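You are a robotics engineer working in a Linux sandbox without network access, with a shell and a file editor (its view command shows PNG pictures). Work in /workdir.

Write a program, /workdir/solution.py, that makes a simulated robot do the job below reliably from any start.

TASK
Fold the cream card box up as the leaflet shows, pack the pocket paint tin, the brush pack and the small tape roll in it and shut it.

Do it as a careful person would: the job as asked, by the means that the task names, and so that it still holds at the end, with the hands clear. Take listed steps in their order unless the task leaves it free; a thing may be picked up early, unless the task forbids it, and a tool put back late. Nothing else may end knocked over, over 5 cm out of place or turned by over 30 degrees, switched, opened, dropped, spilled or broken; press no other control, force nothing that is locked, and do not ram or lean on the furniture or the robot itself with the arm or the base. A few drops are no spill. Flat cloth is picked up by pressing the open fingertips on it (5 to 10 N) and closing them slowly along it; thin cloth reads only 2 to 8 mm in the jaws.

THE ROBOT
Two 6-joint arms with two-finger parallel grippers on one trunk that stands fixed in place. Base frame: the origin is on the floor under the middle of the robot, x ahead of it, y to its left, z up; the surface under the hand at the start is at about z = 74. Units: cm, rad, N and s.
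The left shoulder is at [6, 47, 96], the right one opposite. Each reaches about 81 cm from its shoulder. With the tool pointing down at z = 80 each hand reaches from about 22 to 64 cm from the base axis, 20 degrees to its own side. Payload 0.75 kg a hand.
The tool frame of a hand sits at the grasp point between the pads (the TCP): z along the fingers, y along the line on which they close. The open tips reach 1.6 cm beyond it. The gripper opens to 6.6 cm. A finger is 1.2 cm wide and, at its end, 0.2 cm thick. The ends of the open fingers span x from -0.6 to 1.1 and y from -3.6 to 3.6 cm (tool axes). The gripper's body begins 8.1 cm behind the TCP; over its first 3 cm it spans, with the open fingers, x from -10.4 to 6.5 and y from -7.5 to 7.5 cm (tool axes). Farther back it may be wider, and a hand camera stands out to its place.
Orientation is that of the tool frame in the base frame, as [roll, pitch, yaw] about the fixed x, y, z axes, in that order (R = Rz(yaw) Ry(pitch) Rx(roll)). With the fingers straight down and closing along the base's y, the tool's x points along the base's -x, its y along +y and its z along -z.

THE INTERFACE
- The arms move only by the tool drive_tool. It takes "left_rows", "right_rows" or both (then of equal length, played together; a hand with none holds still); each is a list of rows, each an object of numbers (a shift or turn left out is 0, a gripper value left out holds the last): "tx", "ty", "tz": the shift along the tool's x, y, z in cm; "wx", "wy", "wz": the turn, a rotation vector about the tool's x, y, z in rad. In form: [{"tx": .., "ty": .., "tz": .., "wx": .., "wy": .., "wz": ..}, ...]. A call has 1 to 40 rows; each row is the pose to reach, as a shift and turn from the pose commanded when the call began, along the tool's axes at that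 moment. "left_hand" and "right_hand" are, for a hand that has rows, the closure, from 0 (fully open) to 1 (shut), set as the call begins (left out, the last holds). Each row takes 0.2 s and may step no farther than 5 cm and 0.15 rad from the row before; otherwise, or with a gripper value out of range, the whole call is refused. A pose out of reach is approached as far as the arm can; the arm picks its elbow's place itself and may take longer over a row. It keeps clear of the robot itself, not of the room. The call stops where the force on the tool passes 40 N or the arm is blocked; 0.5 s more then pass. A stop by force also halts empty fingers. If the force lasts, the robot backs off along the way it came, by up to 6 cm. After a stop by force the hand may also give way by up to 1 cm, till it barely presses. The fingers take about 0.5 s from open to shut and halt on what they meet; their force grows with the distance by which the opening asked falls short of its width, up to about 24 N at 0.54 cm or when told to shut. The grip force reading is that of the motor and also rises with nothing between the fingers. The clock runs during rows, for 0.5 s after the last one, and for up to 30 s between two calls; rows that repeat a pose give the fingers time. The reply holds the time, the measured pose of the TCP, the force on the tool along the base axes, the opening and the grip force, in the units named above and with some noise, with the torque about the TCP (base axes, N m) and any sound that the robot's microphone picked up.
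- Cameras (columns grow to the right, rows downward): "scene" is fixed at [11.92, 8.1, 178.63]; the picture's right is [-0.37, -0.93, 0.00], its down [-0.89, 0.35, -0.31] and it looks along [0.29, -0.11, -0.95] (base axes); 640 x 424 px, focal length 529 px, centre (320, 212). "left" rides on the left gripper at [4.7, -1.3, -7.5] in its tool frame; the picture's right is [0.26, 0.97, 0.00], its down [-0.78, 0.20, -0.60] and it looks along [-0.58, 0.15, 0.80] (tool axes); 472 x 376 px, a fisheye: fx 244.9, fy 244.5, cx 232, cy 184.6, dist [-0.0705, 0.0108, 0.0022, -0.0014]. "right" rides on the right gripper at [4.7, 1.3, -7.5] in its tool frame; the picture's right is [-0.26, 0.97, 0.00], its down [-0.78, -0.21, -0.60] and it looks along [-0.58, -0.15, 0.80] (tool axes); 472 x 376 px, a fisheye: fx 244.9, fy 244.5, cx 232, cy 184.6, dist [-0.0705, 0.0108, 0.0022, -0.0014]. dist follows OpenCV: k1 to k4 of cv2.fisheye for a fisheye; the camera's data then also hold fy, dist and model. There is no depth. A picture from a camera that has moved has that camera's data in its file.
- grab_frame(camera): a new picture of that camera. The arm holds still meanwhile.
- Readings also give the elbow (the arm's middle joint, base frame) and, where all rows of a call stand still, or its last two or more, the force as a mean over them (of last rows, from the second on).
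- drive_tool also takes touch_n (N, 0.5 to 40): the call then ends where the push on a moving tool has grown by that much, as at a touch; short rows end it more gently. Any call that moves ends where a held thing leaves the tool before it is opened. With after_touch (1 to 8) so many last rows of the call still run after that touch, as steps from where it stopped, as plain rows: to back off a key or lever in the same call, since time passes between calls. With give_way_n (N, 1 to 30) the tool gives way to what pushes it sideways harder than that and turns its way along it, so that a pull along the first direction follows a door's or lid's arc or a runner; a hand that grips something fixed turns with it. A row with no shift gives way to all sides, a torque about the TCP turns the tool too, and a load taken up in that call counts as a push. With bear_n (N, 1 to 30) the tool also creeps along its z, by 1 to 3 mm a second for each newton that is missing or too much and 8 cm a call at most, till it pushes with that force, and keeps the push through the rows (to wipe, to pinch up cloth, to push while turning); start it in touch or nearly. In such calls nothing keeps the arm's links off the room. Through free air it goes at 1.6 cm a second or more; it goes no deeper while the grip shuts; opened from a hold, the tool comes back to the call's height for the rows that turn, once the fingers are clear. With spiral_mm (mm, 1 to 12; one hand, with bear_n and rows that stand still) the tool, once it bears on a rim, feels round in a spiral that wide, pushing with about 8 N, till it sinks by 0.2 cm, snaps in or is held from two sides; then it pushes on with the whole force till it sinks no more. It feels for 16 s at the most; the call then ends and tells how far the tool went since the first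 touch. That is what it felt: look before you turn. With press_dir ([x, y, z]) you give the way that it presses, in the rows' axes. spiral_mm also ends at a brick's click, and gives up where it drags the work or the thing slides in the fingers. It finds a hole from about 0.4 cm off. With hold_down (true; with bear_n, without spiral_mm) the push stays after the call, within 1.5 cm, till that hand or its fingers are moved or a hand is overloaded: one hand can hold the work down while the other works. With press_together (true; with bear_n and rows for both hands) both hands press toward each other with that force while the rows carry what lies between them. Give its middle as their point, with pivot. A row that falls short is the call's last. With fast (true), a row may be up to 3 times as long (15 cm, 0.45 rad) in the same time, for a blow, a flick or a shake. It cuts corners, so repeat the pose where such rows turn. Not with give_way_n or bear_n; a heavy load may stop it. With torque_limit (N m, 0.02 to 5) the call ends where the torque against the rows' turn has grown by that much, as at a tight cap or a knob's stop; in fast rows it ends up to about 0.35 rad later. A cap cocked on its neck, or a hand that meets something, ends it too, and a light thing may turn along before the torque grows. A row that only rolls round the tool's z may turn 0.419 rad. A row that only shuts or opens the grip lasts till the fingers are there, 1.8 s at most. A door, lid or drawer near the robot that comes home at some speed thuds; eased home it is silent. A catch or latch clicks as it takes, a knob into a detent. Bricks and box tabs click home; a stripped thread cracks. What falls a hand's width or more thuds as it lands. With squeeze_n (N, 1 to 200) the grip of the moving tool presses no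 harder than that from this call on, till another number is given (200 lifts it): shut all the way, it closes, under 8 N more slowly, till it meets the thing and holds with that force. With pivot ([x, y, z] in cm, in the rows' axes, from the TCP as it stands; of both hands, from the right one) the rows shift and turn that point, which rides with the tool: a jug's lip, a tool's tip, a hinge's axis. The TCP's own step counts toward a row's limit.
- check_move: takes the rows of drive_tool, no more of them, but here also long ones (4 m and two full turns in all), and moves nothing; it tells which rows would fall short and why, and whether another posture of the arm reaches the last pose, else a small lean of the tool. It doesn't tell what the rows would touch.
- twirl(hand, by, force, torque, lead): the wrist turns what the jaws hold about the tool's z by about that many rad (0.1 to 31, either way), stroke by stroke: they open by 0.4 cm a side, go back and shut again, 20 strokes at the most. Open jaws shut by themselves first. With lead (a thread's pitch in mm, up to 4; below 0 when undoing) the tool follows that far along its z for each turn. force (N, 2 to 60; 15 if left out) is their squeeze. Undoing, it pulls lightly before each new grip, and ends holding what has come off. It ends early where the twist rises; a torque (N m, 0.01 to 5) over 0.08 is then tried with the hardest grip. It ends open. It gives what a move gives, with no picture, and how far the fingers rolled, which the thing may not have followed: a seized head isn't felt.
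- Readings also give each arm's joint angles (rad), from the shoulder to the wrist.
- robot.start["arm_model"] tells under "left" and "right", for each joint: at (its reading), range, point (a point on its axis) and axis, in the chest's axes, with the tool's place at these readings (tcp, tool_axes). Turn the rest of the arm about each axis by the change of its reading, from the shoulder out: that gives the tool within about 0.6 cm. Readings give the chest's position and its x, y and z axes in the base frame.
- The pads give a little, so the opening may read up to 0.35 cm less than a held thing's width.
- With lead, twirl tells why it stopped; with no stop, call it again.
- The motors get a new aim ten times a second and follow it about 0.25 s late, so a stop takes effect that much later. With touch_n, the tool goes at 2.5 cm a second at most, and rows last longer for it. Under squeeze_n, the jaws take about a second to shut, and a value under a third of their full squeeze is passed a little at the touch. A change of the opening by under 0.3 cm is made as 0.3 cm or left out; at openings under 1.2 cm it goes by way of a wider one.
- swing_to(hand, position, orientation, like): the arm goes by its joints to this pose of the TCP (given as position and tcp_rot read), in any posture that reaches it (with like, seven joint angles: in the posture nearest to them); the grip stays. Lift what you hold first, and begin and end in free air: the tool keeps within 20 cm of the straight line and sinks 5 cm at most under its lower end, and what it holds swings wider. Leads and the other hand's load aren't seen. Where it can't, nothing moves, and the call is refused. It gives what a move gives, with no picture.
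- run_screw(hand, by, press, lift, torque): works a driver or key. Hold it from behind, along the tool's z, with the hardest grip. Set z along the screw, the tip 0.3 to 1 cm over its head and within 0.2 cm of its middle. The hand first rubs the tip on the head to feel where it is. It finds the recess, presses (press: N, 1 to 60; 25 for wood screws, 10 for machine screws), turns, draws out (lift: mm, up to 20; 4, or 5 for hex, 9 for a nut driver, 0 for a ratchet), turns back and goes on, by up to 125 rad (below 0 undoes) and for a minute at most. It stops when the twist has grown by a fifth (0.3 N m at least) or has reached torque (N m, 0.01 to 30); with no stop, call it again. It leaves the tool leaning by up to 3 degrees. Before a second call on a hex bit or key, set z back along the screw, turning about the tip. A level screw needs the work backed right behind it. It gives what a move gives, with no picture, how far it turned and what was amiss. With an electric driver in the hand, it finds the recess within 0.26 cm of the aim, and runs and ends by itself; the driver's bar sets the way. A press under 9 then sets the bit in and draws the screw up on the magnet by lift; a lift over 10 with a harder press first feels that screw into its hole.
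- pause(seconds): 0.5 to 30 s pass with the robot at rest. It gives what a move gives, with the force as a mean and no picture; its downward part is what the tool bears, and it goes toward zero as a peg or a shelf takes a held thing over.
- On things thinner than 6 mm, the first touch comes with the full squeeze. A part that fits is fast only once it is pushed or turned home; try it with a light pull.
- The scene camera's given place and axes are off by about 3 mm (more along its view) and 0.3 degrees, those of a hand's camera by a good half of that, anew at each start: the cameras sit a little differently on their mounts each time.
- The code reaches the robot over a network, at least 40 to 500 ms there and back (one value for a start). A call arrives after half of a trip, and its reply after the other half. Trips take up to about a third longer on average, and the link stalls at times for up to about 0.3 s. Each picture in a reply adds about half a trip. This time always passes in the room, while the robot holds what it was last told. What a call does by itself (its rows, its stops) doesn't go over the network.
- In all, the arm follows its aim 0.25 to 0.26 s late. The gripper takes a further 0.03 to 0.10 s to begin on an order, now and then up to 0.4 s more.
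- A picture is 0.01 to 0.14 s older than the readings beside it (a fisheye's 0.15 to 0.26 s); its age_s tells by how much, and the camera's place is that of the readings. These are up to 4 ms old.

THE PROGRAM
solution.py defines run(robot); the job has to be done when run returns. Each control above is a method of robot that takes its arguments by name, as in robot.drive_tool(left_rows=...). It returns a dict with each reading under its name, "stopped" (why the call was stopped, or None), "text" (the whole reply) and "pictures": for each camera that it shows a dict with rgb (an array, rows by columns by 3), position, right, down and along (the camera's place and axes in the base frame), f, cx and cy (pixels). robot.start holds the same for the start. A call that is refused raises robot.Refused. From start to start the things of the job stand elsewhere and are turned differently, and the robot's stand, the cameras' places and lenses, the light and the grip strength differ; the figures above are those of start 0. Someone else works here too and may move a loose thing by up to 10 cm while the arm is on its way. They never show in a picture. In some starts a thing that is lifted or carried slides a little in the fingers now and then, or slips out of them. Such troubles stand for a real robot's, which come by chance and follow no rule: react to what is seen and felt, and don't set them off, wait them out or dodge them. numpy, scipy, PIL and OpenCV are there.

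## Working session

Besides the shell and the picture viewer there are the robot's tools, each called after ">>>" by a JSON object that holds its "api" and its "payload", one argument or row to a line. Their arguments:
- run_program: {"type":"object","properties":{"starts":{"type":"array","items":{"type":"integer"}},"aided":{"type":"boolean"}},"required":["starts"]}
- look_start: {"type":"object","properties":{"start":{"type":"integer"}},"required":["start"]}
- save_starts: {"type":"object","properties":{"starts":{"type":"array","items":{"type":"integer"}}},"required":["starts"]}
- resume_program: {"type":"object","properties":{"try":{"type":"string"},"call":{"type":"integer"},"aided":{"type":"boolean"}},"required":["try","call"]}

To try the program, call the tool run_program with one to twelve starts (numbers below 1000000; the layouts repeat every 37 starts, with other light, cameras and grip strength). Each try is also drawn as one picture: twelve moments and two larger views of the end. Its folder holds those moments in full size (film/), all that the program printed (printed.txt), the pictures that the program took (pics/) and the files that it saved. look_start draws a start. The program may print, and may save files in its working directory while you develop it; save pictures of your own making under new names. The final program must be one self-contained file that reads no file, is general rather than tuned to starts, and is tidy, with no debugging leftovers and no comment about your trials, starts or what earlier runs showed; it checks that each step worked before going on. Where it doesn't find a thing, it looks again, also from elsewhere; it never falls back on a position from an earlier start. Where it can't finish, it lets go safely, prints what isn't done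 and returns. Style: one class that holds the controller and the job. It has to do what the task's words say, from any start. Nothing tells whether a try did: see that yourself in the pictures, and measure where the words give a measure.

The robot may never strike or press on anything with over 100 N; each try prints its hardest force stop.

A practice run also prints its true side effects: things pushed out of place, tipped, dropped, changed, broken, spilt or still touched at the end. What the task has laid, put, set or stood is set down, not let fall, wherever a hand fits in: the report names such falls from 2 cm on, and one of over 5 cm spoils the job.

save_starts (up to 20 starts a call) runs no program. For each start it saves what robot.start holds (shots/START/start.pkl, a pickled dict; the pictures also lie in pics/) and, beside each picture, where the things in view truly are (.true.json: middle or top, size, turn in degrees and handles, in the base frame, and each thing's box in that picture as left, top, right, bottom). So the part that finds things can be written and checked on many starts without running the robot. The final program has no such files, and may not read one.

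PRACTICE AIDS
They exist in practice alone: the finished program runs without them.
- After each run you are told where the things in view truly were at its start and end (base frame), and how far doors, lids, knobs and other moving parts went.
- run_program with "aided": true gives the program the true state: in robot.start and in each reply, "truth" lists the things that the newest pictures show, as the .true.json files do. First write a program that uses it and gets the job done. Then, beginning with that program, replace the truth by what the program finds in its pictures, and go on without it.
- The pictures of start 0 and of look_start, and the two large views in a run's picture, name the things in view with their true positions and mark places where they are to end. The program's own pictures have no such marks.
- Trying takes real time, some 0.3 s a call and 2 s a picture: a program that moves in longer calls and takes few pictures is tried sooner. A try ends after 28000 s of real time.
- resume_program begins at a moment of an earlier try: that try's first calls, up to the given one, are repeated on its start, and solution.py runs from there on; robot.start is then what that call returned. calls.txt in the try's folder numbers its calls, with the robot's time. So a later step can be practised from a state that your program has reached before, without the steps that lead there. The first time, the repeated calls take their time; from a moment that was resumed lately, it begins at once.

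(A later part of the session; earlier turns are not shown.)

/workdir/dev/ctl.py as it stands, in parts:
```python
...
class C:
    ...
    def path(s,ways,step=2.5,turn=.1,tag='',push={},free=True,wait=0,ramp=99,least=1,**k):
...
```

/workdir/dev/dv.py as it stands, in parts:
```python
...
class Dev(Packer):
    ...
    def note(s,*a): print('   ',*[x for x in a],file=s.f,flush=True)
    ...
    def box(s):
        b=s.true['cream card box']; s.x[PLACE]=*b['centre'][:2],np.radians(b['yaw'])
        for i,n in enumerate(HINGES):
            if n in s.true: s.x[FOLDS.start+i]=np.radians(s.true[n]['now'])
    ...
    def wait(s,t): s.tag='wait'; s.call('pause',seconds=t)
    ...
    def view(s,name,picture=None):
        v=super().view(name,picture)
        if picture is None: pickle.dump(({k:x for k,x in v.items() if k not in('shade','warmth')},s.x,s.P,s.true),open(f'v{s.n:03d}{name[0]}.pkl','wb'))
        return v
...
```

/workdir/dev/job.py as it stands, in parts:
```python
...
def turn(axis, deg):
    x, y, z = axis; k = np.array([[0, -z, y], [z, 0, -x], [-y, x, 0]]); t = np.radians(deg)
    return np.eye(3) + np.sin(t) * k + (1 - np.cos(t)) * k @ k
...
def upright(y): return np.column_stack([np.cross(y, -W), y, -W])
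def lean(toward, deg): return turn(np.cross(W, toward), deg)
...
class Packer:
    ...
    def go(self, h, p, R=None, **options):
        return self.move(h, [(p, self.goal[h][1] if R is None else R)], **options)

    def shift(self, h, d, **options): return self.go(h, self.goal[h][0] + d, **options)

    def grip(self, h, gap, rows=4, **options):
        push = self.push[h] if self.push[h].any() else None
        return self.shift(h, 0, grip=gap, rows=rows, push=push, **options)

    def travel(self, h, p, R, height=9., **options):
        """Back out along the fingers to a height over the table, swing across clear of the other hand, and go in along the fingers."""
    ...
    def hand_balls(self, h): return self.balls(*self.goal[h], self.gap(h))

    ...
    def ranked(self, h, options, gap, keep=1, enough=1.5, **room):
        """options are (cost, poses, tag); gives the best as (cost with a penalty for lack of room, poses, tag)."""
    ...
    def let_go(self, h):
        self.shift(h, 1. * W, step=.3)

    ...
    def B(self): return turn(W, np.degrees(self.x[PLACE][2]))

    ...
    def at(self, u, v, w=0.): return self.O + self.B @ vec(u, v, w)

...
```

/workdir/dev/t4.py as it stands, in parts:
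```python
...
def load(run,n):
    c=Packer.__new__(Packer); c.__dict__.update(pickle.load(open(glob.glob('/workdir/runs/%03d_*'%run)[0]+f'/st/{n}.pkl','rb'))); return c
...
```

```bash
cd /workdir; sed -n 420,722p dev/job.py
```

```text
        ray = X - eye[0]; depth = np.linalg.norm(ray, axis=1)
        across = np.cross(ray, np.einsum('nij,nj->ni', R, tangent)); across /= np.linalg.norm(across, axis=1)[:, None]
        facing = np.einsum('nij,nj,ni->n', R, normal, across); across *= np.where(facing < 0, -1, 1)[:, None]
        face = .15 * np.sign((R[:, :, 2] * across).sum(1))
        X, point = X + R[:, :, 2] * face[:, None], point + np.outer(face, W)
        pixel = self.project(view, eye, X); along = self.project(view, eye, X + .05 * np.einsum('nij,nj->ni', R, tangent)) - pixel
        n = along[:, ::-1] * [1, -1] / (np.linalg.norm(along, axis=1)[:, None] + 1e-9)
        n *= np.sign(((self.project(view, eye, X + .05 * across) - pixel) * n).sum(1))[:, None]
        beside = self.first_hit(frames, eye[0], X + across * (.25 + depth[:, None] * .008))
        clear = np.isinf(beside) & np.isinf(self.first_hit(frames, eye[0], X + across * .06))
        seen = (self.first_hit(frames, eye[0], X - across * .2) > 1 - 1 / depth) & (clear | cut & (beside > 1 + .8 / depth))
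        height, width = view['shade'].shape
        seen &= (np.abs(pixel - [width / 2, height / 2]) < [width / 2 - 6, height / 2 - 6]).all(1) & (ray @ eye[1][:, 2] > .55 * depth)
        seen &= np.linalg.norm(along, axis=1) > .02 * view['f'] / depth
        centre = view['robot'][:, :3] - eye[0]; s = np.clip(ray @ centre.T / depth[:, None], 0, depth[:, None])
        seen &= (s * s - 2 * s * (ray @ centre.T) / depth[:, None] + (centre**2).sum(1) > view['robot'][:, 3]**2).all(1)
        seen &= np.minimum(self.sample(view['shade'], pixel - 4 * n), self.sample(view['shade'], pixel + 4 * n)) > view['black']
        return panel[seen], point[seen], pixel[seen], n[seen], clear[seen]

    def contrast(self, view, pixel, n, clear, reach):
        """The strength of a card's edge at half-pixel steps along the normals."""
        at = pixel[:, None] + np.arange(-reach - 3, reach + 3.1, .5)[None, :, None] * n[:, None]
        shade, warmth = self.sample(view['shade'], at), self.sample(view['warmth'], at)
        step, tint = shade[:, 4:-8] - shade[:, 8:-4], warmth[:, 4:-8] - warmth[:, 8:-4]
        lighter, warmer = shade[:, :-12] - shade[:, 12:], warmth[:, :-12] - warmth[:, 12:]
        against_table = np.hypot(step, 2 * tint) * ((warmer > .08) | (warmer > -.03) & (lighter > .2)) * (lighter < 1.05)
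        return np.where(clear[:, None], against_table, np.abs(step) * (np.abs(lighter) < .8))

    def slopes(self, view, panel, point, n):
        """Where points of the card lie along the normals n in the picture, and how that changes with the estimate."""
        eye, (Rs, ts), name = self.eye(view), self.frames(), view['name']
        X = np.einsum('nij,nj->ni', Rs[panel], point) + ts[panel]
        at = (self.project(view, eye, X) * n).sum(1)
        g = np.column_stack([(self.project(view, eye, X + d * 1e-3) * n).sum(1) - at for d in np.eye(3)]) * 1e3
        def spin(centre): return np.cross(X - centre, g)
        J = np.zeros((len(X), len(self.x)))
        J[:, SEAT[name]] = -np.hstack([g @ eye[1], spin(eye[0]) @ eye[1]])
        if name in HANDS:
            tcp, _, arm = self.fk(name, view['q'] + self.x[JOINTS[name]])
            J[:, JOINTS[name]] = J[:, SLACK] = -np.hstack([g, spin(tcp)]) @ arm
        J[:, PLACE] = np.column_stack([g[:, :2], spin(self.O)[:, 2]])
        for i, (_, hinge, out, _) in enumerate(list(PANELS.values())[1:]):
            J[:, FOLDS.start + i] = spin(Rs[i + 1] @ vec(*hinge, .15) + ts[i + 1]) @ (Rs[i + 1] @ np.cross(out, W)) * CARRIES[panel, i]
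        return at, J, np.linalg.norm(g, axis=1)

    def correct(self, prior, J, error, weight):
        """One step of the estimate toward what was measured; gives the covariance after it."""
        H = J.T @ (J * weight[:, None])
        after = np.linalg.solve(np.eye(len(prior)) + self.P @ H, self.P)
        self.x = prior + after @ (J.T @ (weight * error) + H @ (self.x - prior))
        return (after + after.T) / 2

    def align(self, view, prior, reaches):
        """Draw the model's edges onto the picture's; gives the covariance, how many points agree and how many should be seen."""
        after, agree, pixel = self.P, 0, ()
        for reach in reaches:
            panel, point, pixel, n, clear = self.outline(view)
            if len(pixel) < 8: return self.P, 0, len(pixel)
            strength = self.contrast(view, pixel, n, clear, reach)
            best = np.clip((strength * (1 - .5 * np.linspace(-1, 1, strength.shape[1])**2)).argmax(1), 1, strength.shape[1] - 2)
            a, b, c = (strength[np.arange(len(best)), best + k] for k in (-1, 0, 1))
            found = (b > np.where(clear, .12, .07)) & (b >= a) & (b >= c)
            target = (pixel * n).sum(1) - reach + (best + np.clip((a - c) / (2 * a - 4 * b + 2 * c - 1e-6), -.5, .5)) / 2
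            for _ in range(2):
                at, J, scale = self.slopes(view, panel, point, n)
                noise = np.hypot(.7, .06 * scale) * np.where(clear, 1, 2.5)
                after = self.correct(prior, J, target - at, found / noise**2 / (1 + ((target - at) / (.3 * reach))**2)**2)
            agree = (found & (np.abs(target - at) < 1.2) & clear).sum()
        return after, agree, clear.sum()

    def observe(self, view, tries=1):
        """Update the estimate from a picture; false, and no change, if the picture does not bear the model out."""
        self.doubt(SLACK, vec(1.5, 2, 2.5, 4, 5, 4) * 1e-3)
        prior, results = self.x.copy(), []
        panel, point, _, n, _ = self.outline(view)
        if len(panel) < 8: return False
        J = self.slopes(view, panel, point, n)[1]
        spread = np.sqrt(np.percentile(((J @ self.P) * J).sum(1), 80))
        reaches = [r for r in (26, 18, 12, 8, 5) if r < 3.5 * spread + 2] + [3, 3]
        sizes, modes = np.linalg.eigh(self.P @ J.T @ J @ self.P)
        kicks = [self.P @ J.T @ J @ m for m in modes.T[::-1][:3]]
        kicks = [k * 1.2 * spread / np.sqrt(np.mean((J @ k)**2) + 1e-12) * s for k in kicks for s in (1, -1)]
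        for kick in ([0] + kicks)[:tries]:
            self.x = prior + kick
            after, agree, expected = self.align(view, prior, reaches)
            results.append((agree - .3 * expected, agree, expected, self.x, after))
            if agree > .8 * expected and agree > 40: break
        _, agree, expected, x, after = max(results, key=lambda r: r[0])
        good = agree > max(.55 * expected, 20)
        self.note('see', view['name'], agree, expected, len(results), 'spread %.1f' % spread, '' if good else 'REJECTED')
        self.x, self.P = (x, after) if good else (prior, self.P)
        self.x[SLACK] = 0
        return good

    def plan(self, view, image, height, grid):
        """The picture as a map of the level plane at a height over the table."""
        pixels = np.float32(self.project(view, self.eye(view), np.dstack([*grid, np.full_like(grid[0], self.table + height)])))
        return cv2.remap(image, pixels, None, cv2.INTER_LINEAR, borderMode=cv2.BORDER_REPLICATE)

    def search(self, view, yaws):
        """Find the box anywhere on the table by its outline."""
        cell, half = .4, 90
        grid = np.meshgrid(np.arange(-20, 110, cell), np.arange(-70, 90, cell))
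        shade, warmth = (self.plan(view, view[k], .2, grid) for k in ('shade', 'warmth'))
        floor = np.percentile(shade[100:280, 110:220], 90) - 1.
        gx, gy = (cv2.Sobel(np.maximum(shade, floor) + 2 * warmth, cv2.CV_32F, *d) / 8 for d in ((1, 0), (0, 1)))
        size = np.hypot(gx, gy) + .06; gx, gy = (cv2.GaussianBlur(g / size, (0, 0), 1.) for g in (gx, gy))
        eye, best = self.eye(view)[0], (-np.inf,)
        for yaw in yaws:
            self.x[PLACE][2] = np.radians(yaw); shape = np.zeros((2 * half + 1,) * 2, np.uint8)
            for R, t, panel in zip(*self.frames(), PANELS.values()):
                X = np.column_stack([panel[3], np.full(len(panel[3]), .15)]) @ R.T + t
                X = eye + (X - eye) * ((self.table + .2 - eye[2]) / (X[:, 2:] - eye[2]))
                cv2.fillPoly(shape, [np.int32(((X - self.O)[:, :2] / cell + half) * 16)], 255, cv2.LINE_AA, 4)
            score = sum(cv2.filter2D(g, -1, cv2.Sobel(np.float32(shape), cv2.CV_32F, *d)) for g, d in ((gx, (1, 0)), (gy, (0, 1))))
            i = np.unravel_index(score.argmax(), score.shape)
            if score[i] > best[0]: best = score[i], grid[0][i], grid[1][i], np.radians(yaw)
        self.x[PLACE] = best[1:]; self.doubt(PLACE, (.6, .6, .03))
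        return self.observe(view, 7)

    def finger_corner(self, view, pixel):
        x, y = np.round(pixel).astype(int) - 16
        patch = cv2.resize(np.float32(view['rgb'][y:y + 32, x:x + 32]).mean(2), None, fx=4, fy=4, interpolation=cv2.INTER_CUBIC)
        dark, light = np.percentile(patch[-12:], 15), np.percentile(patch[:12], 10)
        labels = cv2.connectedComponents(np.uint8(patch < dark + min(light - dark, 90) / 2))[1]
        rows, columns = np.nonzero(labels == np.bincount(labels[-1], minlength=2)[1:].argmax() + 1)
        if light < dark + 30 or not len(rows) or rows.min() < 4: return vec(np.nan, np.nan)
        return (vec(columns[rows <= rows.min() + 1].mean(), rows.min()) + .5) / 4 - .5 + [x, y]

    def seat_camera(self, h, views):
        """Tell how the camera sits on the hand from where it shows the open fingers' corners."""
        p, R = self.mount[h]
        def pixels(seat): return self.project(views[0], (p + R @ seat[:3], R @ exp_rot(seat[3:])), CORNERS)
        seen = np.array([np.ravel([self.finger_corner(v, c) for c in pixels(np.zeros(6))]) for v in views])
        if (np.isfinite(seen).sum(0) < 2).any(): return
        seat, J = self.x[SEAT[h]], np.zeros((4, len(self.x)))
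        J[:, SEAT[h]] = np.column_stack([(pixels(seat + d) - pixels(seat)).ravel() * 1e4 for d in np.eye(6) * 1e-4])
        self.P = self.correct(self.x.copy(), J, np.nanmedian(seen, 0) - pixels(seat).ravel(), np.full(4, 1.5))

    def calibrate(self, h):
        """Look at the flat blank from several postures, which tells how far the arm's joints are off their readings."""
        views, agreed = [self.view(h, self.robot.start['pictures'][h])], 0
        for u, v, w, roll, tilt, way in ((0, 0, 15, 0, 0, 0), (-7, 8, 10, -80, 20, 80), (-7, -9, 9, 0, 25, 0), (7, -6, 9, 90, 25, -50), (7, 9, 8, 0, 30, 40),
                                         (0, 6, 7, -80, 5, 0), (-6, 0, 8, 100, 20, -90), (0, 16, 12, 45, 10, 0), (-5, -5, 13, -45, 20, 40), (3, 0, 12, 0, 25, 0)):
            p = self.at(u, v, w); home = self.toward(h, p)
            wanted = lean(turn(W, way) @ home, tilt) @ upright(turn(W, roll - 90) @ home)
            options = [(np.degrees(np.linalg.norm(log_rot(wanted.T @ R))) + d * 3, [(p + home * d, R), (p + home * d - 1.2 * W, R)], None)
                       for _, R in self.attitudes(h, p) for d in (0, 5, 10, 15)]
            self.travel(h, *self.ranked(h, options, 6.6, avoid=self.hand_balls(HANDS[h == 'left']))[0][1][0], grip=6.6)
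            self.settle(h, -1.2 * W); self.wait(.5)
            views.append(self.view(h)); agreed += self.observe(views[-1], 7)
            if agreed == 7: break
        self.seat_camera(h, views)
        self.goal[h] = self.tip(h)
        self.park(h)
        return agreed >= 4

    # ---- folding
    def hinge(self, name, along):
        """A point on a flat-lying panel's hinge, and the panel's outward direction, in the base frame."""
        _, (u, v), out, _ = PANELS[name]
        return self.at(*(vec(u, along, .15) if out[0] else vec(along, v, .15))), self.B @ out

    @staticmethod
    def pad(p, R, out, gap, finger=1):
        """The pose that puts the end of the outer (1) or inner (-1) finger at p."""
        return p - R[:, 1] * np.sign(R[:, 1] @ out) * finger * gap / 2, R

    def pad_now(self, h, out, finger=1):
        p, R = self.tip(h)
        return p + R[:, 1] * np.sign(R[:, 1] @ out) * finger * self.gap(h) / 2

    @staticmethod
    def arc(pivot, out, radius, deg, off=0.):
        return pivot + (radius * cosd(deg) + off * sind(deg)) * out + (radius * sind(deg) - off * cosd(deg)) * W

    def pry(self, h, pivot, out, width, R, until=45, squeeze=6, down=6, ff=11, step=.4):
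        """Press a fingertip against the flat panel's edge, so that it drags the edge up along its arc."""
        edge = pivot + out * width; edge[2] = self.table
        self.travel(h, *self.pad(edge + out * .8 + W * 1.5, R, out, 6.6), grip=6.6, squeeze_n=200)
        self.go(h, *self.pad(edge + out * .7 + W * (.5 * abs(R[2, 0]) + .1), R, out, 6.6), step=.4, push=-down * W)
        edge[2] = self.pad_now(h, out)[2]
        self.go(h, *self.pad(edge + out * .1, R, out, 6.6), step=.3, push=-down * W - down * out)
        self.shift(h, 0, push=-ff * out - down * W / 2, rows=8, grip=0, squeeze_n=squeeze)
        pivot, gap = self.pad_now(h, out) - out * width, self.gap(h)
        self.goal[h] = self.tip(h)[0], R
        self.move(h, [self.pad(self.arc(pivot, out, width, a), R, out, gap) for a in np.linspace(0, until, 7)[1:]], step=step, push=self.arc(0, out, 2 - ff, until - 15, -1.5))
        self.shift(h, 0, push=self.push[h], rows=6)
        caught = self.gap(h) > 2 and self.pad_now(h, out)[2] > pivot[2] + .45 * width
        self.note('pry', 'caught' if caught else 'LOST')
        self.go(h, *self.pad(pivot + out * (width + 1.) + W * 2.2, R, out, 6.6), step=.8, grip=6.6, squeeze_n=200)
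        return caught

    def pry_options(self, name, width, alongs, sweep, hands=HANDS, aside=4.):
        """The ways to pry a panel up at one place on its edge and then, nearer the hand's own side, lead the pad through sweep."""
        work = {h: [] for h in hands}
        for h, along, sideways, flip in itertools.product(hands, alongs, (0, 10, 20, 30, 38, -10, -20, -30), (1, -1)):
            pivot, out = self.hinge(name, along)
            side = np.cross(W, out); side *= np.sign(side @ self.toward(h, pivot))
            R = lean(out, 7) @ lean(side, sideways) @ upright(out * flip)
            then = np.clip(along + aside * np.sign(side @ (self.hinge(name, along + 1)[0] - pivot)), min(alongs), max(alongs))
            poses = [(*self.pad(pivot + out * a + W * z, R, out, 6.6), 6.6) for a, z in ((width + .8, 0), (width * .6, width * .7))]
            poses += [(*self.pad(self.hinge(name, then)[0] + out * a + W * z, R, out, 3.3), 3.3) for a, z in [(width + .8, .4)] + sweep]
            work[h].append((abs(sideways - 10) * .7 + abs(along - np.mean(alongs)) * .5, poses, (along, then, R, sideways)))
        return work

    def scoop(self, h, pivot, out, width, R):
        """Get behind a panel that has been pried up, and carry its edge along on the pad."""
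        self.move(h, [self.pad(pivot + out * (width + 1) + W * z, R, out, 3.3) for z in (4.5, .7)], step=1.5, grip=3.3)
        self.move(h, [self.pad(self.arc(pivot, out, width, a) - out * .2 - W * z, R, out, 3.3) for a, z in ((20, 1.1), (35, 1.4), (50, 1.5), (65, 1.5))], step=.6, push=-2 * out)

    def start_fold(self, name, width, alongs, sweep, holds, **options):
        h, (along, then, R, *info), other, hold = self.team(self.pry_options(name, width, alongs, sweep, **options), 6.6, lambda tag: holds(tag[0]))
        self.note(name, along, then, info)
        self.park(h); self.hold(other, *hold)
        for k in (dict(), dict(), dict(squeeze=8, ff=14), dict(squeeze=8, ff=14)):
            self.look(h)
            if self.pry(h, *self.hinge(name, along), width, R, **k): break
        self.look(h)
        pivot, out = self.hinge(name, then)
        self.scoop(h, pivot, out, width, R)
        return h, other, pivot, out, R

    def fold(self, name, width, to, alongs, holds):
        """Raise a flat panel and bend it far enough over for it to stay standing."""
        r = width - 1.1
        h, other, pivot, out, R = self.start_fold(name, width, alongs, [(0, r), (r * cosd(to), r * sind(to))], holds)
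        def reach(r, a, off=0): return self.pad(self.arc(pivot, out, r, a, off), R, out, 3.3)
        self.move(h, [reach(r, a, .2) for a in np.linspace(85, to, 5)], step=.8, push=-3 * W)
        self.wait(4)
        self.move(h, [reach(r + .2, a, .4) for a in np.linspace(to - 20, 62, 4)], step=1.5)
        self.park(h); self.let_go(other)

    def wall_point(self, u, front, roll, r):
        """A point on the inner wall's outer face when the front wall stands at front and the inner wall is rolled over by roll."""
        M, t = self.placed('inner', dict(self.angle, front=front, rim=roll * .15, inner=roll * .85))
        return self.at(*(M @ vec(u, -13.76 - r, -.1) + t))

    def raise_front(self):
        sweep = [(0, 1.5), (-4, 5.5), (-8.5, 6)]
        h, other, _, out, R = self.start_fold('inner', 4.64, (-2, 0, 2), sweep, lambda u: [(c, u, v) for c, v in ((0, 4), (2, 2), (2, 6), (4, 10.5))], hands=('right',), aside=0)
        u = (self.B.T @ (self.goal[h][0] - self.O))[0]
        def lead(*marks, **options): self.move(h, [self.pad(self.wall_point(u, *a), R, out, 3.3) for a in marks], **options)
        lead((15, 62, 3.2), (30, 60, 3), (45, 60, 2.8), (60, 60, 2.6), (75, 65, 2.6), (90, 70, 2.6), step=.8)
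        lead((90, 90, 2.6), (90, 115, 2.8), step=.8)
        self.wait(4); self.view(h)
        lead((88, 70, 3), (60, 60, 3), (40, 55, 3), step=1.5)
        self.shift(h, 3 * W + out * 2)
        return h, other, u, R

    def roll_in(self, h, u, R, tilt=38, low=2., down=12):
        out = -self.B[:, 1]
        options = [(abs(side), [(self.at(u, -8 - deg / 8, 3), lean(out, deg) @ R) for deg in (tilt, -6)], R) for flip in (1, -1) for side in (0, 10, 20, 30)
                   for R in [lean(-self.B[:, 0], side) @ upright(out * flip)]]
        cost, _, R = self.ranked(h, options, 4.5)[0]; self.note('roll', cost)
        leaning = lean(out, tilt) @ R
        def lead(*marks, **options): self.move(h, [self.pad(self.wall_point(u, *a), leaning, out, 4.5, -1) for a in marks], **options)
        self.look(h)
        start = self.wall_point(u, self.angle['front'], self.angle['rim'] + self.angle['inner'], 2.2) + out * 2
        self.travel(h, *self.pad(start, leaning, out, 4.5, -1), grip=4.5)
        lead((60, 50, 2.2), (72, 65, 2.2), (80, 80, 2.2), (83, 100, 2.2), step=.8)
        self.view(h)
        def clamp(deg, gap=None):
            return self.pad(self.at(u, -8.35, low), lean(out, deg) @ R, out, gap or cosd(deg) + (5.2 - low) * sind(deg))
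        self.move(h, [clamp(tilt, 4.5)], step=.6)
        self.view(h)
        self.move(h, [clamp(tilt)], rows=6, grip=0, squeeze_n=200)
        self.shift(h, 0, push=-down * W, rows=10)
        self.view(h)
        for deg in (28, 18, 9, 0, -6):
            self.move(h, [clamp(deg)], rows=4, push=-down * W)
        self.view(h)
        self.shift(h, 0, rows=3, grip=3)
        self.shift(h, 7 * W)

    def wait(self, seconds): self.call('pause', seconds=seconds)

    def fold_side(self, name):
        s = PANELS[name][2][0]
        self.fold(name, 4.95, 145, (-5.5, -3, 0, 3, 5.5), lambda v: [(c, -s * u, v) for c, u in ((0, 3), (1, 5), (0, 1), (1, -1))])

    def fold_ear(self, name, to=148):
        side, (_, v), out, _ = PANELS[name]
        s = PANELS[side][2][0]
        def touch(a, R):
            """The pose in which the shut fingers just touch the ear's outer face when it is turned by a."""
            M, t = self.placed(name, dict(self.angle, **{side: 82, name: a}))
            p, normal = self.at(*(M @ vec(s * 12.6, v + out[1] * np.interp(a, (20, 90, 120), (5.1, 3.6, 4.2)), 0) + t)), self.B @ M @ -W
            p = p + R[:, 2] * (p[2] - self.table - np.interp(a, (60, 110), (1.6, 2.4))) / -R[2, 2]
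            finger = self.balls(p, R, 0)[[0, 1, 2, 5, 6, 7]]
            return p - normal * ((finger[:, :3] - self.at(*(M @ vec(s * 11, v, 0) + t))) @ normal - finger[:, 3] * .8).min(), R
        def sweep(R, angles): return [touch(a, R) for a in angles]
        corner = self.at(s * 9, v + 4 * out[1])
        work = {h: [(c, lambda R=R: sweep(R, (-20, 30, 90, to - 20)), R) for c, R in self.attitudes(h, corner, (0, 12, 24, 32))] for h in HANDS}
        spots = [(0, u, w) for u in (-4, 0, 4) for w in (-4, 0, 4)] + [(5, 0, -10.5), (5, 0, 10.5), (12, -4 * s, -16), (12, 0, 16)]
        h, R, other, hold = self.team(work, 0, lambda tag: spots, clear=[side])
        self.note(name, np.round(self.B.T @ R[:, 1:], 2).T.tolist())
        self.park(h); self.hold(other, *hold, force=15); self.look(h)
        self.travel(h, *touch(-20, R), grip=0)
        for a in np.linspace(0, to, 8): self.move(h, sweep(R, [a]), step=1)
        self.wait(4)
        self.move(h, sweep(R, np.linspace(to - 20, 65, 4)), step=1.5)
        self.park(h); self.let_go(other)
```

```bash
cd /workdir; cat dev/dv.py; cat solution.py; cat dev/lg; cat dev/show.py; cat dev/fake.py; ls runs
```

```text
"""development wrapper: truth, log, resume"""
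import os,pickle,json,glob
from job import *
import job
np.set_printoptions(precision=2,suppress=True,linewidth=220)
NAMES={'left side':'near','right side':'far','front wall':'front','wall top':'rim','inner wall':'inner','back wall':'back','lid':'lid','lid flap':'flap',
 'left front ear':'near front ear','left back ear':'near back ear','right front ear':'far front ear','right back ear':'far back ear','left lid wing':'near wing','right lid wing':'far wing'}
SH={'near':'N','far':'F','front':'fr','rim':'rim','inner':'in','back':'bk','lid':'lid','flap':'flap','near front ear':'nf','near back ear':'nb','far front ear':'ff','far back ear':'fb','near wing':'nw','far wing':'fw'}
class Dev(Packer):
    def __init__(s,robot,resume=None):
        s.f=open('log.txt','w'); os.makedirs('st',exist_ok=True); s.quiet=False
        if resume:
            d=glob.glob('/workdir/runs/%03d_*'%resume[0])[0]
            s.__dict__.update(pickle.load(open(f'{d}/st/{resume[1]}.pkl','rb'))); s.robot=robot; s.last.update(robot.start)
        else:
            s.n=0; s.true={}; s.shown={}; super().__init__(robot)
        s.tag=''; s.take()
    def note(s,*a): print('   ',*[x for x in a],file=s.f,flush=True)
    def take(s):
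        for t in s.last.get('truth',[]):
            n=t['name'].replace('cream card box ',''); s.true[NAMES.get(n,n)]=t
    def box(s):
        b=s.true['cream card box']; s.x[PLACE]=*b['centre'][:2],np.radians(b['yaw'])
        for i,n in enumerate(HINGES):
            if n in s.true: s.x[FOLDS.start+i]=np.radians(s.true[n]['now'])
    def state(s):
        now={SH[n]:round(t['now']) for n,t in s.true.items() if n in SH}
        b=s.true.get('cream card box')
        if b: now['B']=f"{b['centre'][0]},{b['centre'][1]},{b['centre'][2]-74.1:.1f}/{b['yaw']:.0f}/{b['tilt']}"
        out=' '.join(f'{k}={v}' for k,v in now.items() if s.shown.get(k,0)!=v); s.shown=now; return out
    def save(s):
        pickle.dump({k:v for k,v in s.__dict__.items() if k not in('robot','f','last')}|{'last':{k:v for k,v in s.last.items() if k!='pictures'}},open(f'st/{s.n}.pkl','wb'))
    def call(s,name,**a):
        r=super().call(name,**a); s.n+=1; s.take()
        m=f'#{s.n} {s.tag}'; s.tag=''
        for h in HANDS:
            if h+'_rows' in a:
                p,R=s.tip(h); B=s.B; O=s.O; f=lambda x:','.join('%.1f'%y for y in x)
                m+=f" {h[0]} {f(B.T@(p-O))} e{f(B.T@(p-s.goal[h][0]))} F{','.join('%.0f'%y for y in B.T@r[h+'_force'])} g{s.gap(h):.1f}"
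        if name=='grab_frame':
            c=r['pictures'][a['camera']]; m+=' pic '+a['camera']
            cv2.imwrite(f"p{s.n:03d}{a['camera'][0]}.png",c['rgb'][:,:,::-1] if a['camera']=='scene' else c['rgb'][::-1,::-1,::-1])
        extra=[l[:130] for l in r['text'].split('\n') if not l.startswith(('t:','stops so','left_','right_','chest','left joints','right joints','taken'))]
        st=s.state()
        if not s.quiet or st or extra: print(m,'|',st,*extra,file=s.f,flush=True)
        s.save(); return r
    def move(s,*a,**k):
        r=super().move(*a,**k); s.save(); return r
    def pic(s,cam): return s.call('grab_frame',camera=cam)['pictures'][cam]
    def wait(s,t): s.tag='wait'; s.call('pause',seconds=t)
    def look(s,h): s.box()
    def view(s,name,picture=None):
        v=super().view(name,picture)
        if picture is None: pickle.dump(({k:x for k,x in v.items() if k not in('shade','warmth')},s.x,s.P,s.true),open(f'v{s.n:03d}{name[0]}.pkl','wb'))
        return v
    def begin(s):
        s.box(); s.quiet=True; s.park('left'); s.park('right'); s.view('scene'); s.doubt(PLACE,(.04,.04,.005))
        for h in HANDS: s.calibrate(h); s.note(np.degrees(s.x[JOINTS[h]]),s.x[SEAT[h]][:3],s.bias[h]*1e3)
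        s.quiet=False; s.wait(.5)
import sys,time; sys.path.insert(0,'/workdir/dev')
from dv import *
def run(robot):
    c=Dev(robot,(22,196)); c.box(); h='right'
    c.roll_in(h,0,c.goal[h][1]); c.view(h)
#!/bin/bash
d=$(ls -d /workdir/runs/[0-9]* | tail -1); date; echo $d; sed 's/np.float64//g' $d/log.txt | grep -v '| B=[^ ]*$' | tail -n ${1:-150} | cut -c1-${2:-150}
import sys,glob,cv2,numpy as np
d=sorted(glob.glob('/workdir/runs/0*')+glob.glob('/workdir/runs/1*'))[-1]
a=sys.argv[1:]
if a and a[0].startswith('@'): d=glob.glob('/workdir/runs/'+a.pop(0)[1:]+'*')[0]
fs=sorted(glob.glob(d+'/p[0-9]*.png'))
if a: fs=[f for f in fs if any(f.split('/')[-1][1:-4].lstrip('0').rstrip('lrs')==x or f[-5]==x for x in a)]
ims=[]
for f in fs[:16]:
    im=cv2.imread(f)
    if f[-5]=='s': im=cv2.resize(im[60:310,130:444],(472,376),interpolation=cv2.INTER_CUBIC)
    cv2.putText(im,f.split('/')[-1][1:-4],(3,20),0,.7,(0,255,255),2); ims.append(im)
n=min(len(ims),4 if len(ims)>6 else 3)
while len(ims)%n: ims.append(ims[0]*0)
cv2.imwrite('/workdir/dev/a.png',np.vstack([np.hstack(ims[i:i+n]) for i in range(0,len(ims),n)]))
"""kinematic stand-in for the robot, to catch errors and time the planner"""
from dv import *
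from mont import load
from cam import truth
import time
class Fake:
    def __init__(s,st):
        s.start=load(st); s.start['truth']=[t|{'name':t['name']} for t in truth(st).values()]
        s.p={h:(np.array(s.start[h+'_position']),Rotation.from_euler('xyz',s.start[h+'_tcp_rot']).as_matrix()) for h in HANDS}; s.t=0
    def drive_tool(s,**a):
        r={'stopped':None,'text':'t:'}
        for h in HANDS:
            if h+'_rows' in a:
                w=a[h+'_rows'][-1]; p,R=s.p[h]; s.p[h]=p,R=p+R@[w['tx'],w['ty'],w['tz']],R@exp_rot([w['wx'],w['wy'],w['wz']]); s.t+=.5+.2*len(a[h+'_rows'])
                r[h+'_position']=p; r[h+'_force']=[0,0,0]; r[h+'_tcp_rot']=Rotation.from_matrix(R).as_euler('xyz')
                if h+'_hand' in a: r[h+'_finger_gap']=6.6*(1-a[h+'_hand'])
        return r
    def pause(s,seconds): s.t+=seconds; return {'text':'t:','stopped':None}
002_start1
003_start10
004_start13
005_start13
006_start13
007_start13
008_start13
009_start13
010_start13
011_start13
012_start13
013_start13
014_start13
015_start13
016_start13
017_start13
018_start13
019_start11
019_start13
020_start13
021_start13
022_start13
023_start13
024_start13
025_start13
```

View /workdir/start0/pics/000_scene.png

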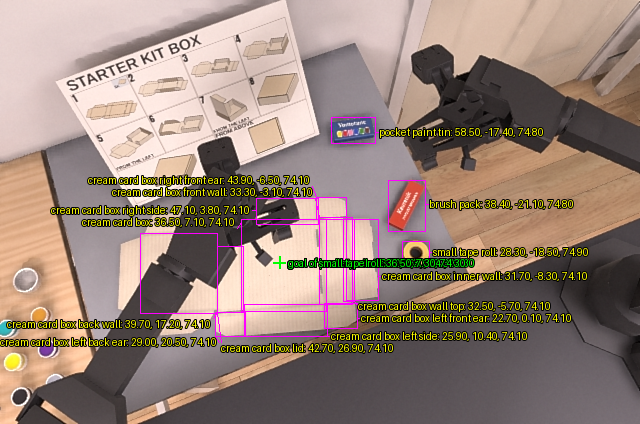

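```bash
cd /workdir; for r in 022 023; do echo == $r; sed 's/np.float64//g' runs/${r}_start13/log.txt | cut -c1-170 | tail -48; done; python3 - <<'E'
import json
d=json.load(open('/workdir/shots/13/pics/000_scene.true.json'))
d=d if isinstance(d,list) else d.get('things',d)
for t in d:
    if any(k in t['name'] for k in ('wall','flap')) or t['name']=='cream card box': print(t)
E
```

```text
== 022
    team right 0 4 (0, 10.5) lean [0. 0. 1.]
    inner 0 0.0 [10]
#178  l 0.0,10.8,2.3 e0.0,0.3,-0.0 F2,-1,3 g0.0 | 
#179  l 0.1,10.7,1.2 e0.1,0.2,0.1 F-5,7,2 g0.0 | 
#180  l 0.0,10.6,0.3 e0.0,0.1,-0.0 F-3,5,6 g0.0 | B=40.0,2.4,0.0/3/0
#181  l 0.0,10.6,0.2 e0.0,0.1,-0.1 F3,-1,21 g0.0 | 
#182  r 0.1,-15.9,2.3 e0.1,0.1,0.4 F-6,-6,3 g6.6 | 
#183  r -0.1,-15.9,0.5 e-0.1,-0.0,-0.1 F1,1,8 g6.6 | 
#184  r -0.3,-15.1,0.5 e-0.3,0.1,-0.0 F-8,-12,8 g6.6 | 
#185  r 0.1,-14.9,0.6 e0.1,0.3,0.1 F-6,-18,5 g6.4 | B=40.1,2.6,0.1/4/0
#186  r 0.3,-13.7,4.0 e0.2,-0.1,0.2 F-3,-13,-0 g6.3 | rim=22 in=21 fb=85 B=40.1,2.7,0.0/4/0
#187  r 0.3,-13.4,4.2 e0.2,0.1,0.4 F-7,-17,10 g6.4 | in=24 B=40.1,2.7,0.0/5/0
    pry caught
#188  r -0.0,-15.7,3.2 e-0.1,0.1,0.5 F8,7,-3 g6.6 | fr=1 rim=8 in=9
#189  r 0.0,-17.9,1.6 e-0.1,-0.1,0.5 F2,3,3 g3.3 | 
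#190  r 0.6,-14.7,3.6 e0.5,-0.8,0.5 F-5,-14,7 g3.4 | fr=0 rim=24 in=29 B=40.2,2.8,0.0/5/0
#191  r 0.4,-4.1,7.7 e0.3,-0.1,0.6 F-8,-12,4 g3.3 | N=76 fr=94 nf=105 rim=22 F=72 in=22 ff=102
#192  r 0.4,-3.2,6.7 e0.3,0.4,1.7 F-3,-3,16 g3.3 | fr=95 nf=112 rim=36 F=75 in=31 ff=112
#193 wait | N=78 fr=94 nf=114 rim=43 F=78 in=33 ff=116
#194  pic right | nf=115
#195  r 0.1,-10.6,7.4 e0.0,0.1,0.4 F9,10,-2 g3.3 | fr=54 nf=79 rim=22 F=77 in=16 ff=87
#196  r 0.1,-12.5,10.7 e-0.1,0.2,0.7 F8,8,-3 g3.3 | 
    ROLL
#197  r 0.1,-16.4,7.3 e0.1,0.3,0.7 F2,2,3 g6.6 | 
#198  r 0.2,-8.4,5.4 e0.2,-0.2,1.1 F-14,-17,15 g6.5 | fr=92 nf=98 rim=23 F=78 in=55 ff=95 B=40.3,2.8,0.0/5/0
#199  pic right | rim=24 in=56
#200  r 0.4,-6.8,5.2 e0.3,-0.2,0.7 F-9,-11,5 g4.0 | N=80 nf=100 rim=37 F=81 in=51 ff=99
#201  pic right | N=81
#202  r 0.8,-6.2,5.1 e0.7,0.3,2.0 F-12,-16,16 g3.9 | nf=98 rim=30 in=66 ff=98
#203  r 1.0,-6.3,3.5 e0.8,0.4,2.2 F-9,-14,17 g3.8 | N=83 fr=91 nf=92 rim=29 F=83 in=95 ff=92
#204  pic right | rim=30 in=97
#205  r 1.0,-6.7,3.2 e0.9,0.4,1.9 F9,8,5 g2.9 | N=85 rim=33 F=85 in=104 B=40.3,2.9,0.0/5/0
#206  r 1.0,-7.1,3.2 e0.9,0.3,1.9 F3,-1,5 g2.2 | N=86 fr=89 nf=90 rim=38 F=86 in=111 ff=90
#207  r 0.9,-7.4,3.1 e0.8,0.4,1.8 F7,5,2 g1.5 | N=87 fr=90 rim=42 F=87 in=120
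#208  pic right | in=121
#209  r 0.9,-7.7,3.0 e0.8,0.1,1.7 F5,-1,11 g0.9 | N=88 fr=91 rim=55 F=88 in=123 B=40.3,2.8,0.0/5/0
#210  pic right | rim=56 in=122
#211  r 0.2,-7.5,2.3 e0.2,0.3,1.0 F2,3,4 g3.0 | fr=89 rim=44 F=87 in=111
#212  r -0.1,-7.5,8.5 e-0.2,0.3,0.2 F-1,-2,-6 g3.0 | N=80 fr=54 nf=80 rim=28 F=77 in=71 ff=87
#213  l 0.1,10.2,1.4 e-0.1,0.1,0.1 F-2,1,-6 g0.0 | B=40.2,2.8,0.1/5/0
#214  l -6.1,27.7,16.3 e-0.3,0.1,0.3 F6,-5,-1 g0.0 | 
#215  r -10.6,-26.0,16.4 e-0.0,0.2,0.4 F8,5,-2 g3.0 | 
#216  pic scene | 
== 023
#209  r 0.8,-7.5,3.4 e-0.1,0.0,0.3 F-7,-8,2 g1.4 | bk=1 in=122 B=40.3,2.8,0.2/5/1
#210  pic right | 
#211  r 0.8,-7.7,3.1 e-0.1,-0.1,-0.0 F-2,-4,14 g1.3 | bk=0 rim=44 in=123 B=40.3,2.8,0.0/5/0
#212  pic right | rim=45
#213  r 0.3,-7.8,1.5 e-0.5,-0.3,-1.6 F2,2,9 g0.9 | N=88 fr=91 rim=57 F=88 in=122
#214  pic right | fr=90 rim=59 in=121
#215  r 0.1,-7.9,1.3 e-0.7,-0.4,-1.8 F15,19,6 g0.9 | rim=60 in=119 B=40.2,2.8,0.0/5/0
#216  pic right | 
#217  r 0.1,-7.9,1.3 e-0.7,-0.4,-1.8 F6,10,5 g0.8 | 
#218  pic right | 
#219  r 0.1,-7.8,2.2 e-0.7,-0.3,-0.9 F-7,-4,-8 g0.8 | bk=3 in=120 B=40.2,2.8,0.5/5/3
#220  r 0.6,-7.3,3.6 e-0.2,0.3,0.4 F10,14,-3 g3.0 | N=87 fr=86 bk=0 nf=89 rim=43 F=87 in=94 ff=89 B=40.2,2.8,0.0/5/0
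#221  pic right | 
#222  r 0.8,-7.4,10.3 e0.0,0.1,0.2 F-1,-1,-5 g3.0 | N=80 fr=54 nf=80 rim=33 F=77 in=73 ff=86
#223  pic right | 
{'name': 'cream card box', 'centre': [39.9, 2.0, 74.1], 'size': [17.3, 16.3, 0.3], 'yaw': 0.0, 'tilt': 0, 'foot_top_z': [74.0, 74.3], 'box': [243, 167, 316, 237]}
{'name': 'cream card box front wall', 'centre': [39.9, -8.6, 74.1], 'moves': 'turns', 'axis': [-1.0, 0.0, 0.0], 'pivot': [39.9, -6.1, 74.1], 'now': -0.0, 'shut_open': [90.0, 0.0], 'box': [312, 167, 336, 238]}
{'name': 'cream card box back wall', 'centre': [39.9, 12.7, 74.1], 'moves': 'turns', 'axis': [1.0, 0.0, 0.0], 'pivot': [39.9, 10.2, 74.1], 'now': -0.0, 'shut_open': [90.0, 0.0], 'box': [222, 192, 247, 234]}
{'name': 'cream card box wall top', 'centre': [39.9, -11.4, 74.1], 'moves': 'turns', 'axis': [-1.0, 0.0, 0.0], 'pivot': [39.9, -11.0, 74.1], 'now': -0.0, 'shut_open': [90.0, 0.0], 'box': [333, 169, 338, 237]}
{'name': 'cream card box inner wall', 'centre': [39.9, -14.1, 74.1], 'handles': [[39.8, -15.7, 74.1]], 'moves': 'turns', 'axis': [-1.0, 0.0, 0.0], 'pivot': [39.9, -11.7, 74.1], 'now': 0.0, 'shut_open': [90.0, 0.0], 'box': [336, 169, 359, 237]}
```

```bash
cd /workdir; cat > solution.py <<'E'
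import sys,time; sys.path.insert(0,'/workdir/dev')
from dv import *
def run(robot):
    c=Dev(robot,(22,208)); c.box(); h='right'; o='left'
    R=c.goal[h][1]
    c.go(h,c.at(.5,-7.65,1.6),grip=1.3,rows=5)
    c.let_go(o)
    opts=[]
    for u in (5,6,-4.5,-5.5):
        for deg in (35,42):
            for az in (0,20,-20,40,-40):
                for flip in (1,-1):
                    d=turn(W,az)@c.B[:,1]; R=lean(d,deg)@upright(d*flip)
                    opts.append((abs(az)*.1+abs(deg-42)*.1,[(c.at(u,-7.6,4.9)-d*1.4,R)],(u,deg,az,flip)))
    cost,poses,tag=c.ranked(o,opts,0,avoid=c.hand_balls(h))[0]; c.note(cost,tag)
    p,R=poses[0]
    c.travel(o,p+2.5*W,R,grip=0)
    c.go(o,p+.3*W,step=.5); c.view(h)
    for f in (5,10,15,20,25,30):
        c.go(o,p,push=-f*W,rows=5)
    c.view(h)
    c.grip(h,0); c.view(h); c.wait(2)
    c.grip(h,3)
    c.go(o,p+3*W,step=.6)
    c.shift(h,7*W); c.view(h)
E
```

```text
(no output)
```

>>> {"api": "resume_program", "payload": {
  "try": "022_start13",
  "call": 208,
  "aided": true
}}

```text
start 13: the program ran to its end; ended at 572 s after 19 calls; force stops 1, the hardest at 40 N; side effects: none; picture: runs/026_start13/film.png
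truly, at the start (base frame, cm): cream card box middle [39.9, 2.0, 74.1], turned 0.0 degrees; pocket paint tin middle [62.4, -29.0, 74.8], turned -166.0 degrees; cream card box inside top [39.9, 2.2, 74.3], turned 0.0 degrees; brush pack middle [41.8, -26.2, 74.8], turned 32.0 degrees; small tape roll middle [28.0, -22.1, 74.9], turned 157.0 degrees; cream card box left side middle [28.8, 2.1, 74.1], turned to 0.0 degrees (shut 90.0, open 0.0); cream card box front wall middle [39.9, -8.6, 74.1], turned to -0.0 degrees (shut 90.0, open 0.0); cream card box back wall middle [39.9, 12.7, 74.1], turned to -0.0 degrees (shut 90.0, open 0.0); cream card box left front ear middle [28.8, -8.7, 74.1], turned to -0.0 degrees (shut 90.0, open 0.0); cream card box left back ear middle [28.8, 12.7, 74.1], turned to 0.0 degrees (shut 90.0, open 0.0); cream card box wall top middle [39.9, -11.4, 74.1], turned to -0.0 degrees (shut 90.0, open 0.0); cream card box right side middle [51.0, 2.0, 74.1], turned to 0.0 degrees (shut 90.0, open 0.0); cream card box inner wall middle [39.9, -14.1, 74.1], turned to 0.0 degrees (shut 90.0, open 0.0); cream card box right front ear middle [51.0, -8.7, 74.1], turned to -0.0 degrees (shut 90.0, open 0.0); cream card box right back ear middle [51.0, 12.6, 74.1], turned to 0.0 degrees (shut 90.0, open 0.0); cream card box lid middle [40.0, 22.8, 74.1], turned to 0.0 degrees (shut 90.0, open 0.0)
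truly, at the end (base frame, cm): cream card box middle [40.6, 3.7, 74.2], turned 4.0 degrees; pocket paint tin middle [62.4, -29.0, 74.8], turned -166.0 degrees; cream card box inside top [40.6, 3.9, 74.3], turned 4.0 degrees; brush pack middle [41.8, -26.2, 74.8], turned 32.0 degrees; small tape roll middle [28.0, -22.1, 74.9], turned 157.0 degrees; cream card box inner wall middle [41.2, -5.1, 79.6], turned to 73.1 degrees (shut 90.0, open 0.0); cream card box wall top middle [41.4, -7.3, 78.5], turned to 34.0 degrees (shut 90.0, open 0.0); cream card box left front ear middle [35.0, -5.0, 77.1], turned to 80.4 degrees (shut 90.0, open 0.0); cream card box right side middle [49.7, 4.4, 76.6], turned to 77.5 degrees (shut 90.0, open 0.0); cream card box left side middle [31.5, 3.0, 76.6], turned to 80.1 degrees (shut 90.0, open 0.0); cream card box right back ear middle [46.5, 12.2, 77.1], turned to 85.1 degrees (shut 90.0, open 0.0); cream card box left back ear middle [33.6, 11.6, 77.0], turned to 78.0 degrees (shut 90.0, open 0.0); box leaflet middle [68.6, 0.2, 87.3], turned -89.0 degrees; cream card box back wall middle [39.8, 14.3, 74.2], turned to -0.0 degrees (shut 90.0, open 0.0); cream card box lid middle [39.1, 24.4, 74.1], turned to 0.0 degrees (shut 90.0, open 0.0); cream card box right lid wing middle [49.1, 25.4, 74.2], turned to 0.1 degrees (shut 90.0, open 0.0)
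truly, parts that move: cream card box left side turns from 90 (shut) to 0 (open) degrees: 0 at the start, 0 to 88.2 on the way, 80.1 at the end; cream card box front wall turns from 90 (shut) to 0 (open) degrees: -0 at the start, -0 to 90.5 on the way, 53.9 at the end; cream card box back wall turns from 90 (shut) to 0 (open) degrees: -0 at the start, -0.1 to -0 on the way, -0 at the end; cream card box left front ear turns from 90 (shut) to 0 (open) degrees: -0 at the start, -0 to 90 on the way, 80.4 at the end; cream card box left back ear turns from 90 (shut) to 0 (open) degrees: 0 at the start, 0 to 78.3 on the way, 78 at the end; cream card box wall top turns from 90 (shut) to 0 (open) degrees: -0 at the start, -0 to 65.6 on the way, 34 at the end; cream card box right side turns from 90 (shut) to 0 (open) degrees: 0 at the start, 0 to 88.2 on the way, 77.5 at the end; cream card box inner wall turns from 90 (shut) to 0 (open) degrees: 0 at the start, 0 to 122.3 on the way, 73.1 at the end
```

```bash
cd /workdir/dev; ./lg 60 190; python3 show.py
```

```text
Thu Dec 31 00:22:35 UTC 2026
/workdir/runs/026_start13
#209  r 0.8,-7.6,2.9 e0.3,0.1,1.3 F-9,-11,10 g1.4 | rim=43 in=122 B=40.3,2.8,0.0/5/0
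#210  l -0.1,10.1,1.3 e-0.1,0.1,0.0 F0,1,-5 g0.0 | rim=44 B=40.3,2.9,0.0/5/0
    68.03452684130116 (6, 42, -20, 1)
#211  l 5.8,-8.8,7.1 e0.3,0.1,-0.3 F-12,14,2 g0.0 | 
#212  l 5.6,-8.8,5.2 e0.1,0.1,-0.0 F-1,2,5 g0.0 | 
#213  pic right | 
#215  l 5.7,-8.9,5.1 e0.2,0.0,0.2 F-10,9,1 g0.0 | N=88 rim=50 F=88 in=120 B=40.4,3.0,0.1/5/0 stopped in row 6 (right hand): the held thing left the tool; the commanded pose is now the measur
#217  l 5.8,-8.8,4.9 e0.3,0.1,0.0 F-4,3,23 g0.0 | rim=60 in=112
#218  l 5.8,-8.8,4.9 e0.3,0.1,-0.0 F-1,2,32 g0.0 | rim=66 in=106 B=40.4,2.9,0.1/5/0
#219  l 5.7,-9.0,5.3 e0.2,-0.0,0.4 F-9,9,2 g0.0 | rim=62 in=109 B=40.4,3.0,0.1/5/0 stopped in row 3 (left hand): the force on the tool passed its limit at 40 N (the readings are from after t
#220  pic right | in=110 B=40.4,3.0,0.0/5/0
#221  r 0.8,-7.5,2.5 e0.3,0.1,0.9 F-3,-5,0 g0.8 | rim=61 in=118 B=40.6,3.2,0.1/3/0
#222  pic right | 
#224  r 0.8,-7.4,2.4 e0.3,0.3,0.8 F4,5,2 g3.0 | N=87 fr=88 nf=89 rim=49 F=87 in=104 B=40.6,3.0,0.0/3/0
#225  l 5.9,-8.8,7.6 e0.4,0.1,-0.3 F11,-12,-5 g0.0 | in=103 B=40.6,2.8,0.1/4/0
#226  r 0.8,-7.4,10.0 e0.3,0.3,1.4 F-1,-1,-5 g3.0 | N=80 fr=54 nf=80 rim=34 F=78 in=73 B=40.6,3.7,0.1/4/0
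#227  pic right | 
```

View /workdir/dev/a.png

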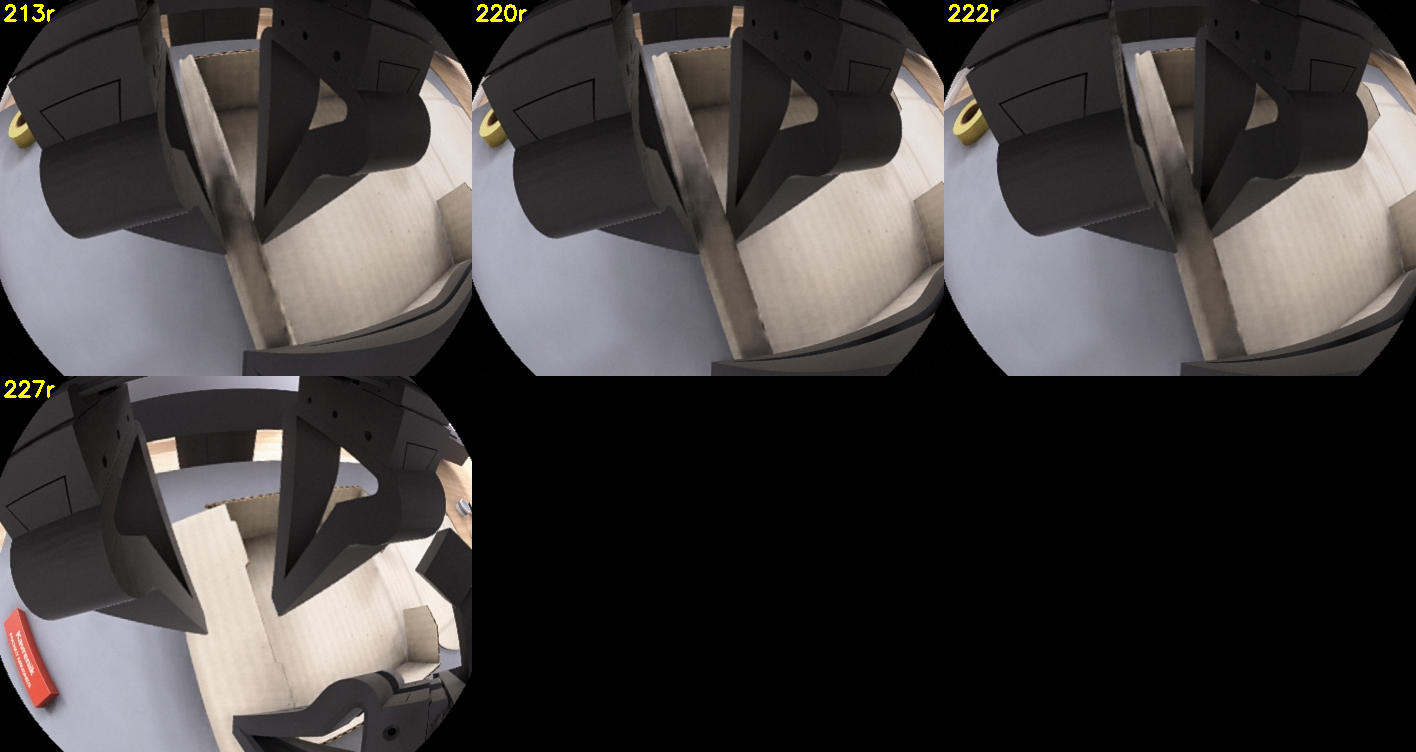

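```bash
cd /workdir/runs/026_start13; sed -n '8,13p' log.txt | cut -c1-330; ls; tail -22 calls.txt | cut -c1-200
```

```text
#215  l 5.7,-8.9,5.1 e0.2,0.0,0.2 F-10,9,1 g0.0 | N=88 rim=50 F=88 in=120 B=40.4,3.0,0.1/5/0 stopped in row 6 (right hand): the held thing left the tool; the commanded pose is now the measured one
#216  l 5.8,-8.9,5.1 e0.3,0.0,0.2 F-5,3,10 g0.0 | B=40.4,2.9,0.0/5/0
#217  l 5.8,-8.8,4.9 e0.3,0.1,0.0 F-4,3,23 g0.0 | rim=60 in=112
#218  l 5.8,-8.8,4.9 e0.3,0.1,-0.0 F-1,2,32 g0.0 | rim=66 in=106 B=40.4,2.9,0.1/5/0
#219  l 5.7,-9.0,5.3 e0.2,-0.0,0.4 F-9,9,2 g0.0 | rim=62 in=109 B=40.4,3.0,0.1/5/0 stopped in row 3 (left hand): the force on the tool passed its limit at 40 N (the readings are from after the stop); the commanded
#220  pic right | in=110 B=40.4,3.0,0.0/5/0
calls.txt
film
film.png
log.txt
p213r.png
p220r.png
p222r.png
p227r.png
pics
printed.txt
solution.py
st
v213r.pkl
v220r.pkl
v222r.pkl
v227r.pkl
206 531.2 s drive_tool
207 533.5 s drive_tool
208 533.9 s grab_frame
209 536.3 s drive_tool
210 538.2 s drive_tool
211 543.1 s drive_tool
212 545.2 s drive_tool
213 545.7 s grab_frame
214 548.1 s drive_tool
215 551.2 s drive_tool
216 553.4 s drive_tool
217 555.6 s drive_tool
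218 557.7 s drive_tool
219 559.2 s drive_tool
220 559.8 s grab_frame
221 562.0 s drive_tool
222 562.5 s grab_frame
223 565.6 s pause
224 567.6 s drive_tool
225 569.8 s drive_tool
226 571.5 s drive_tool
227 572.0 s grab_frame
```

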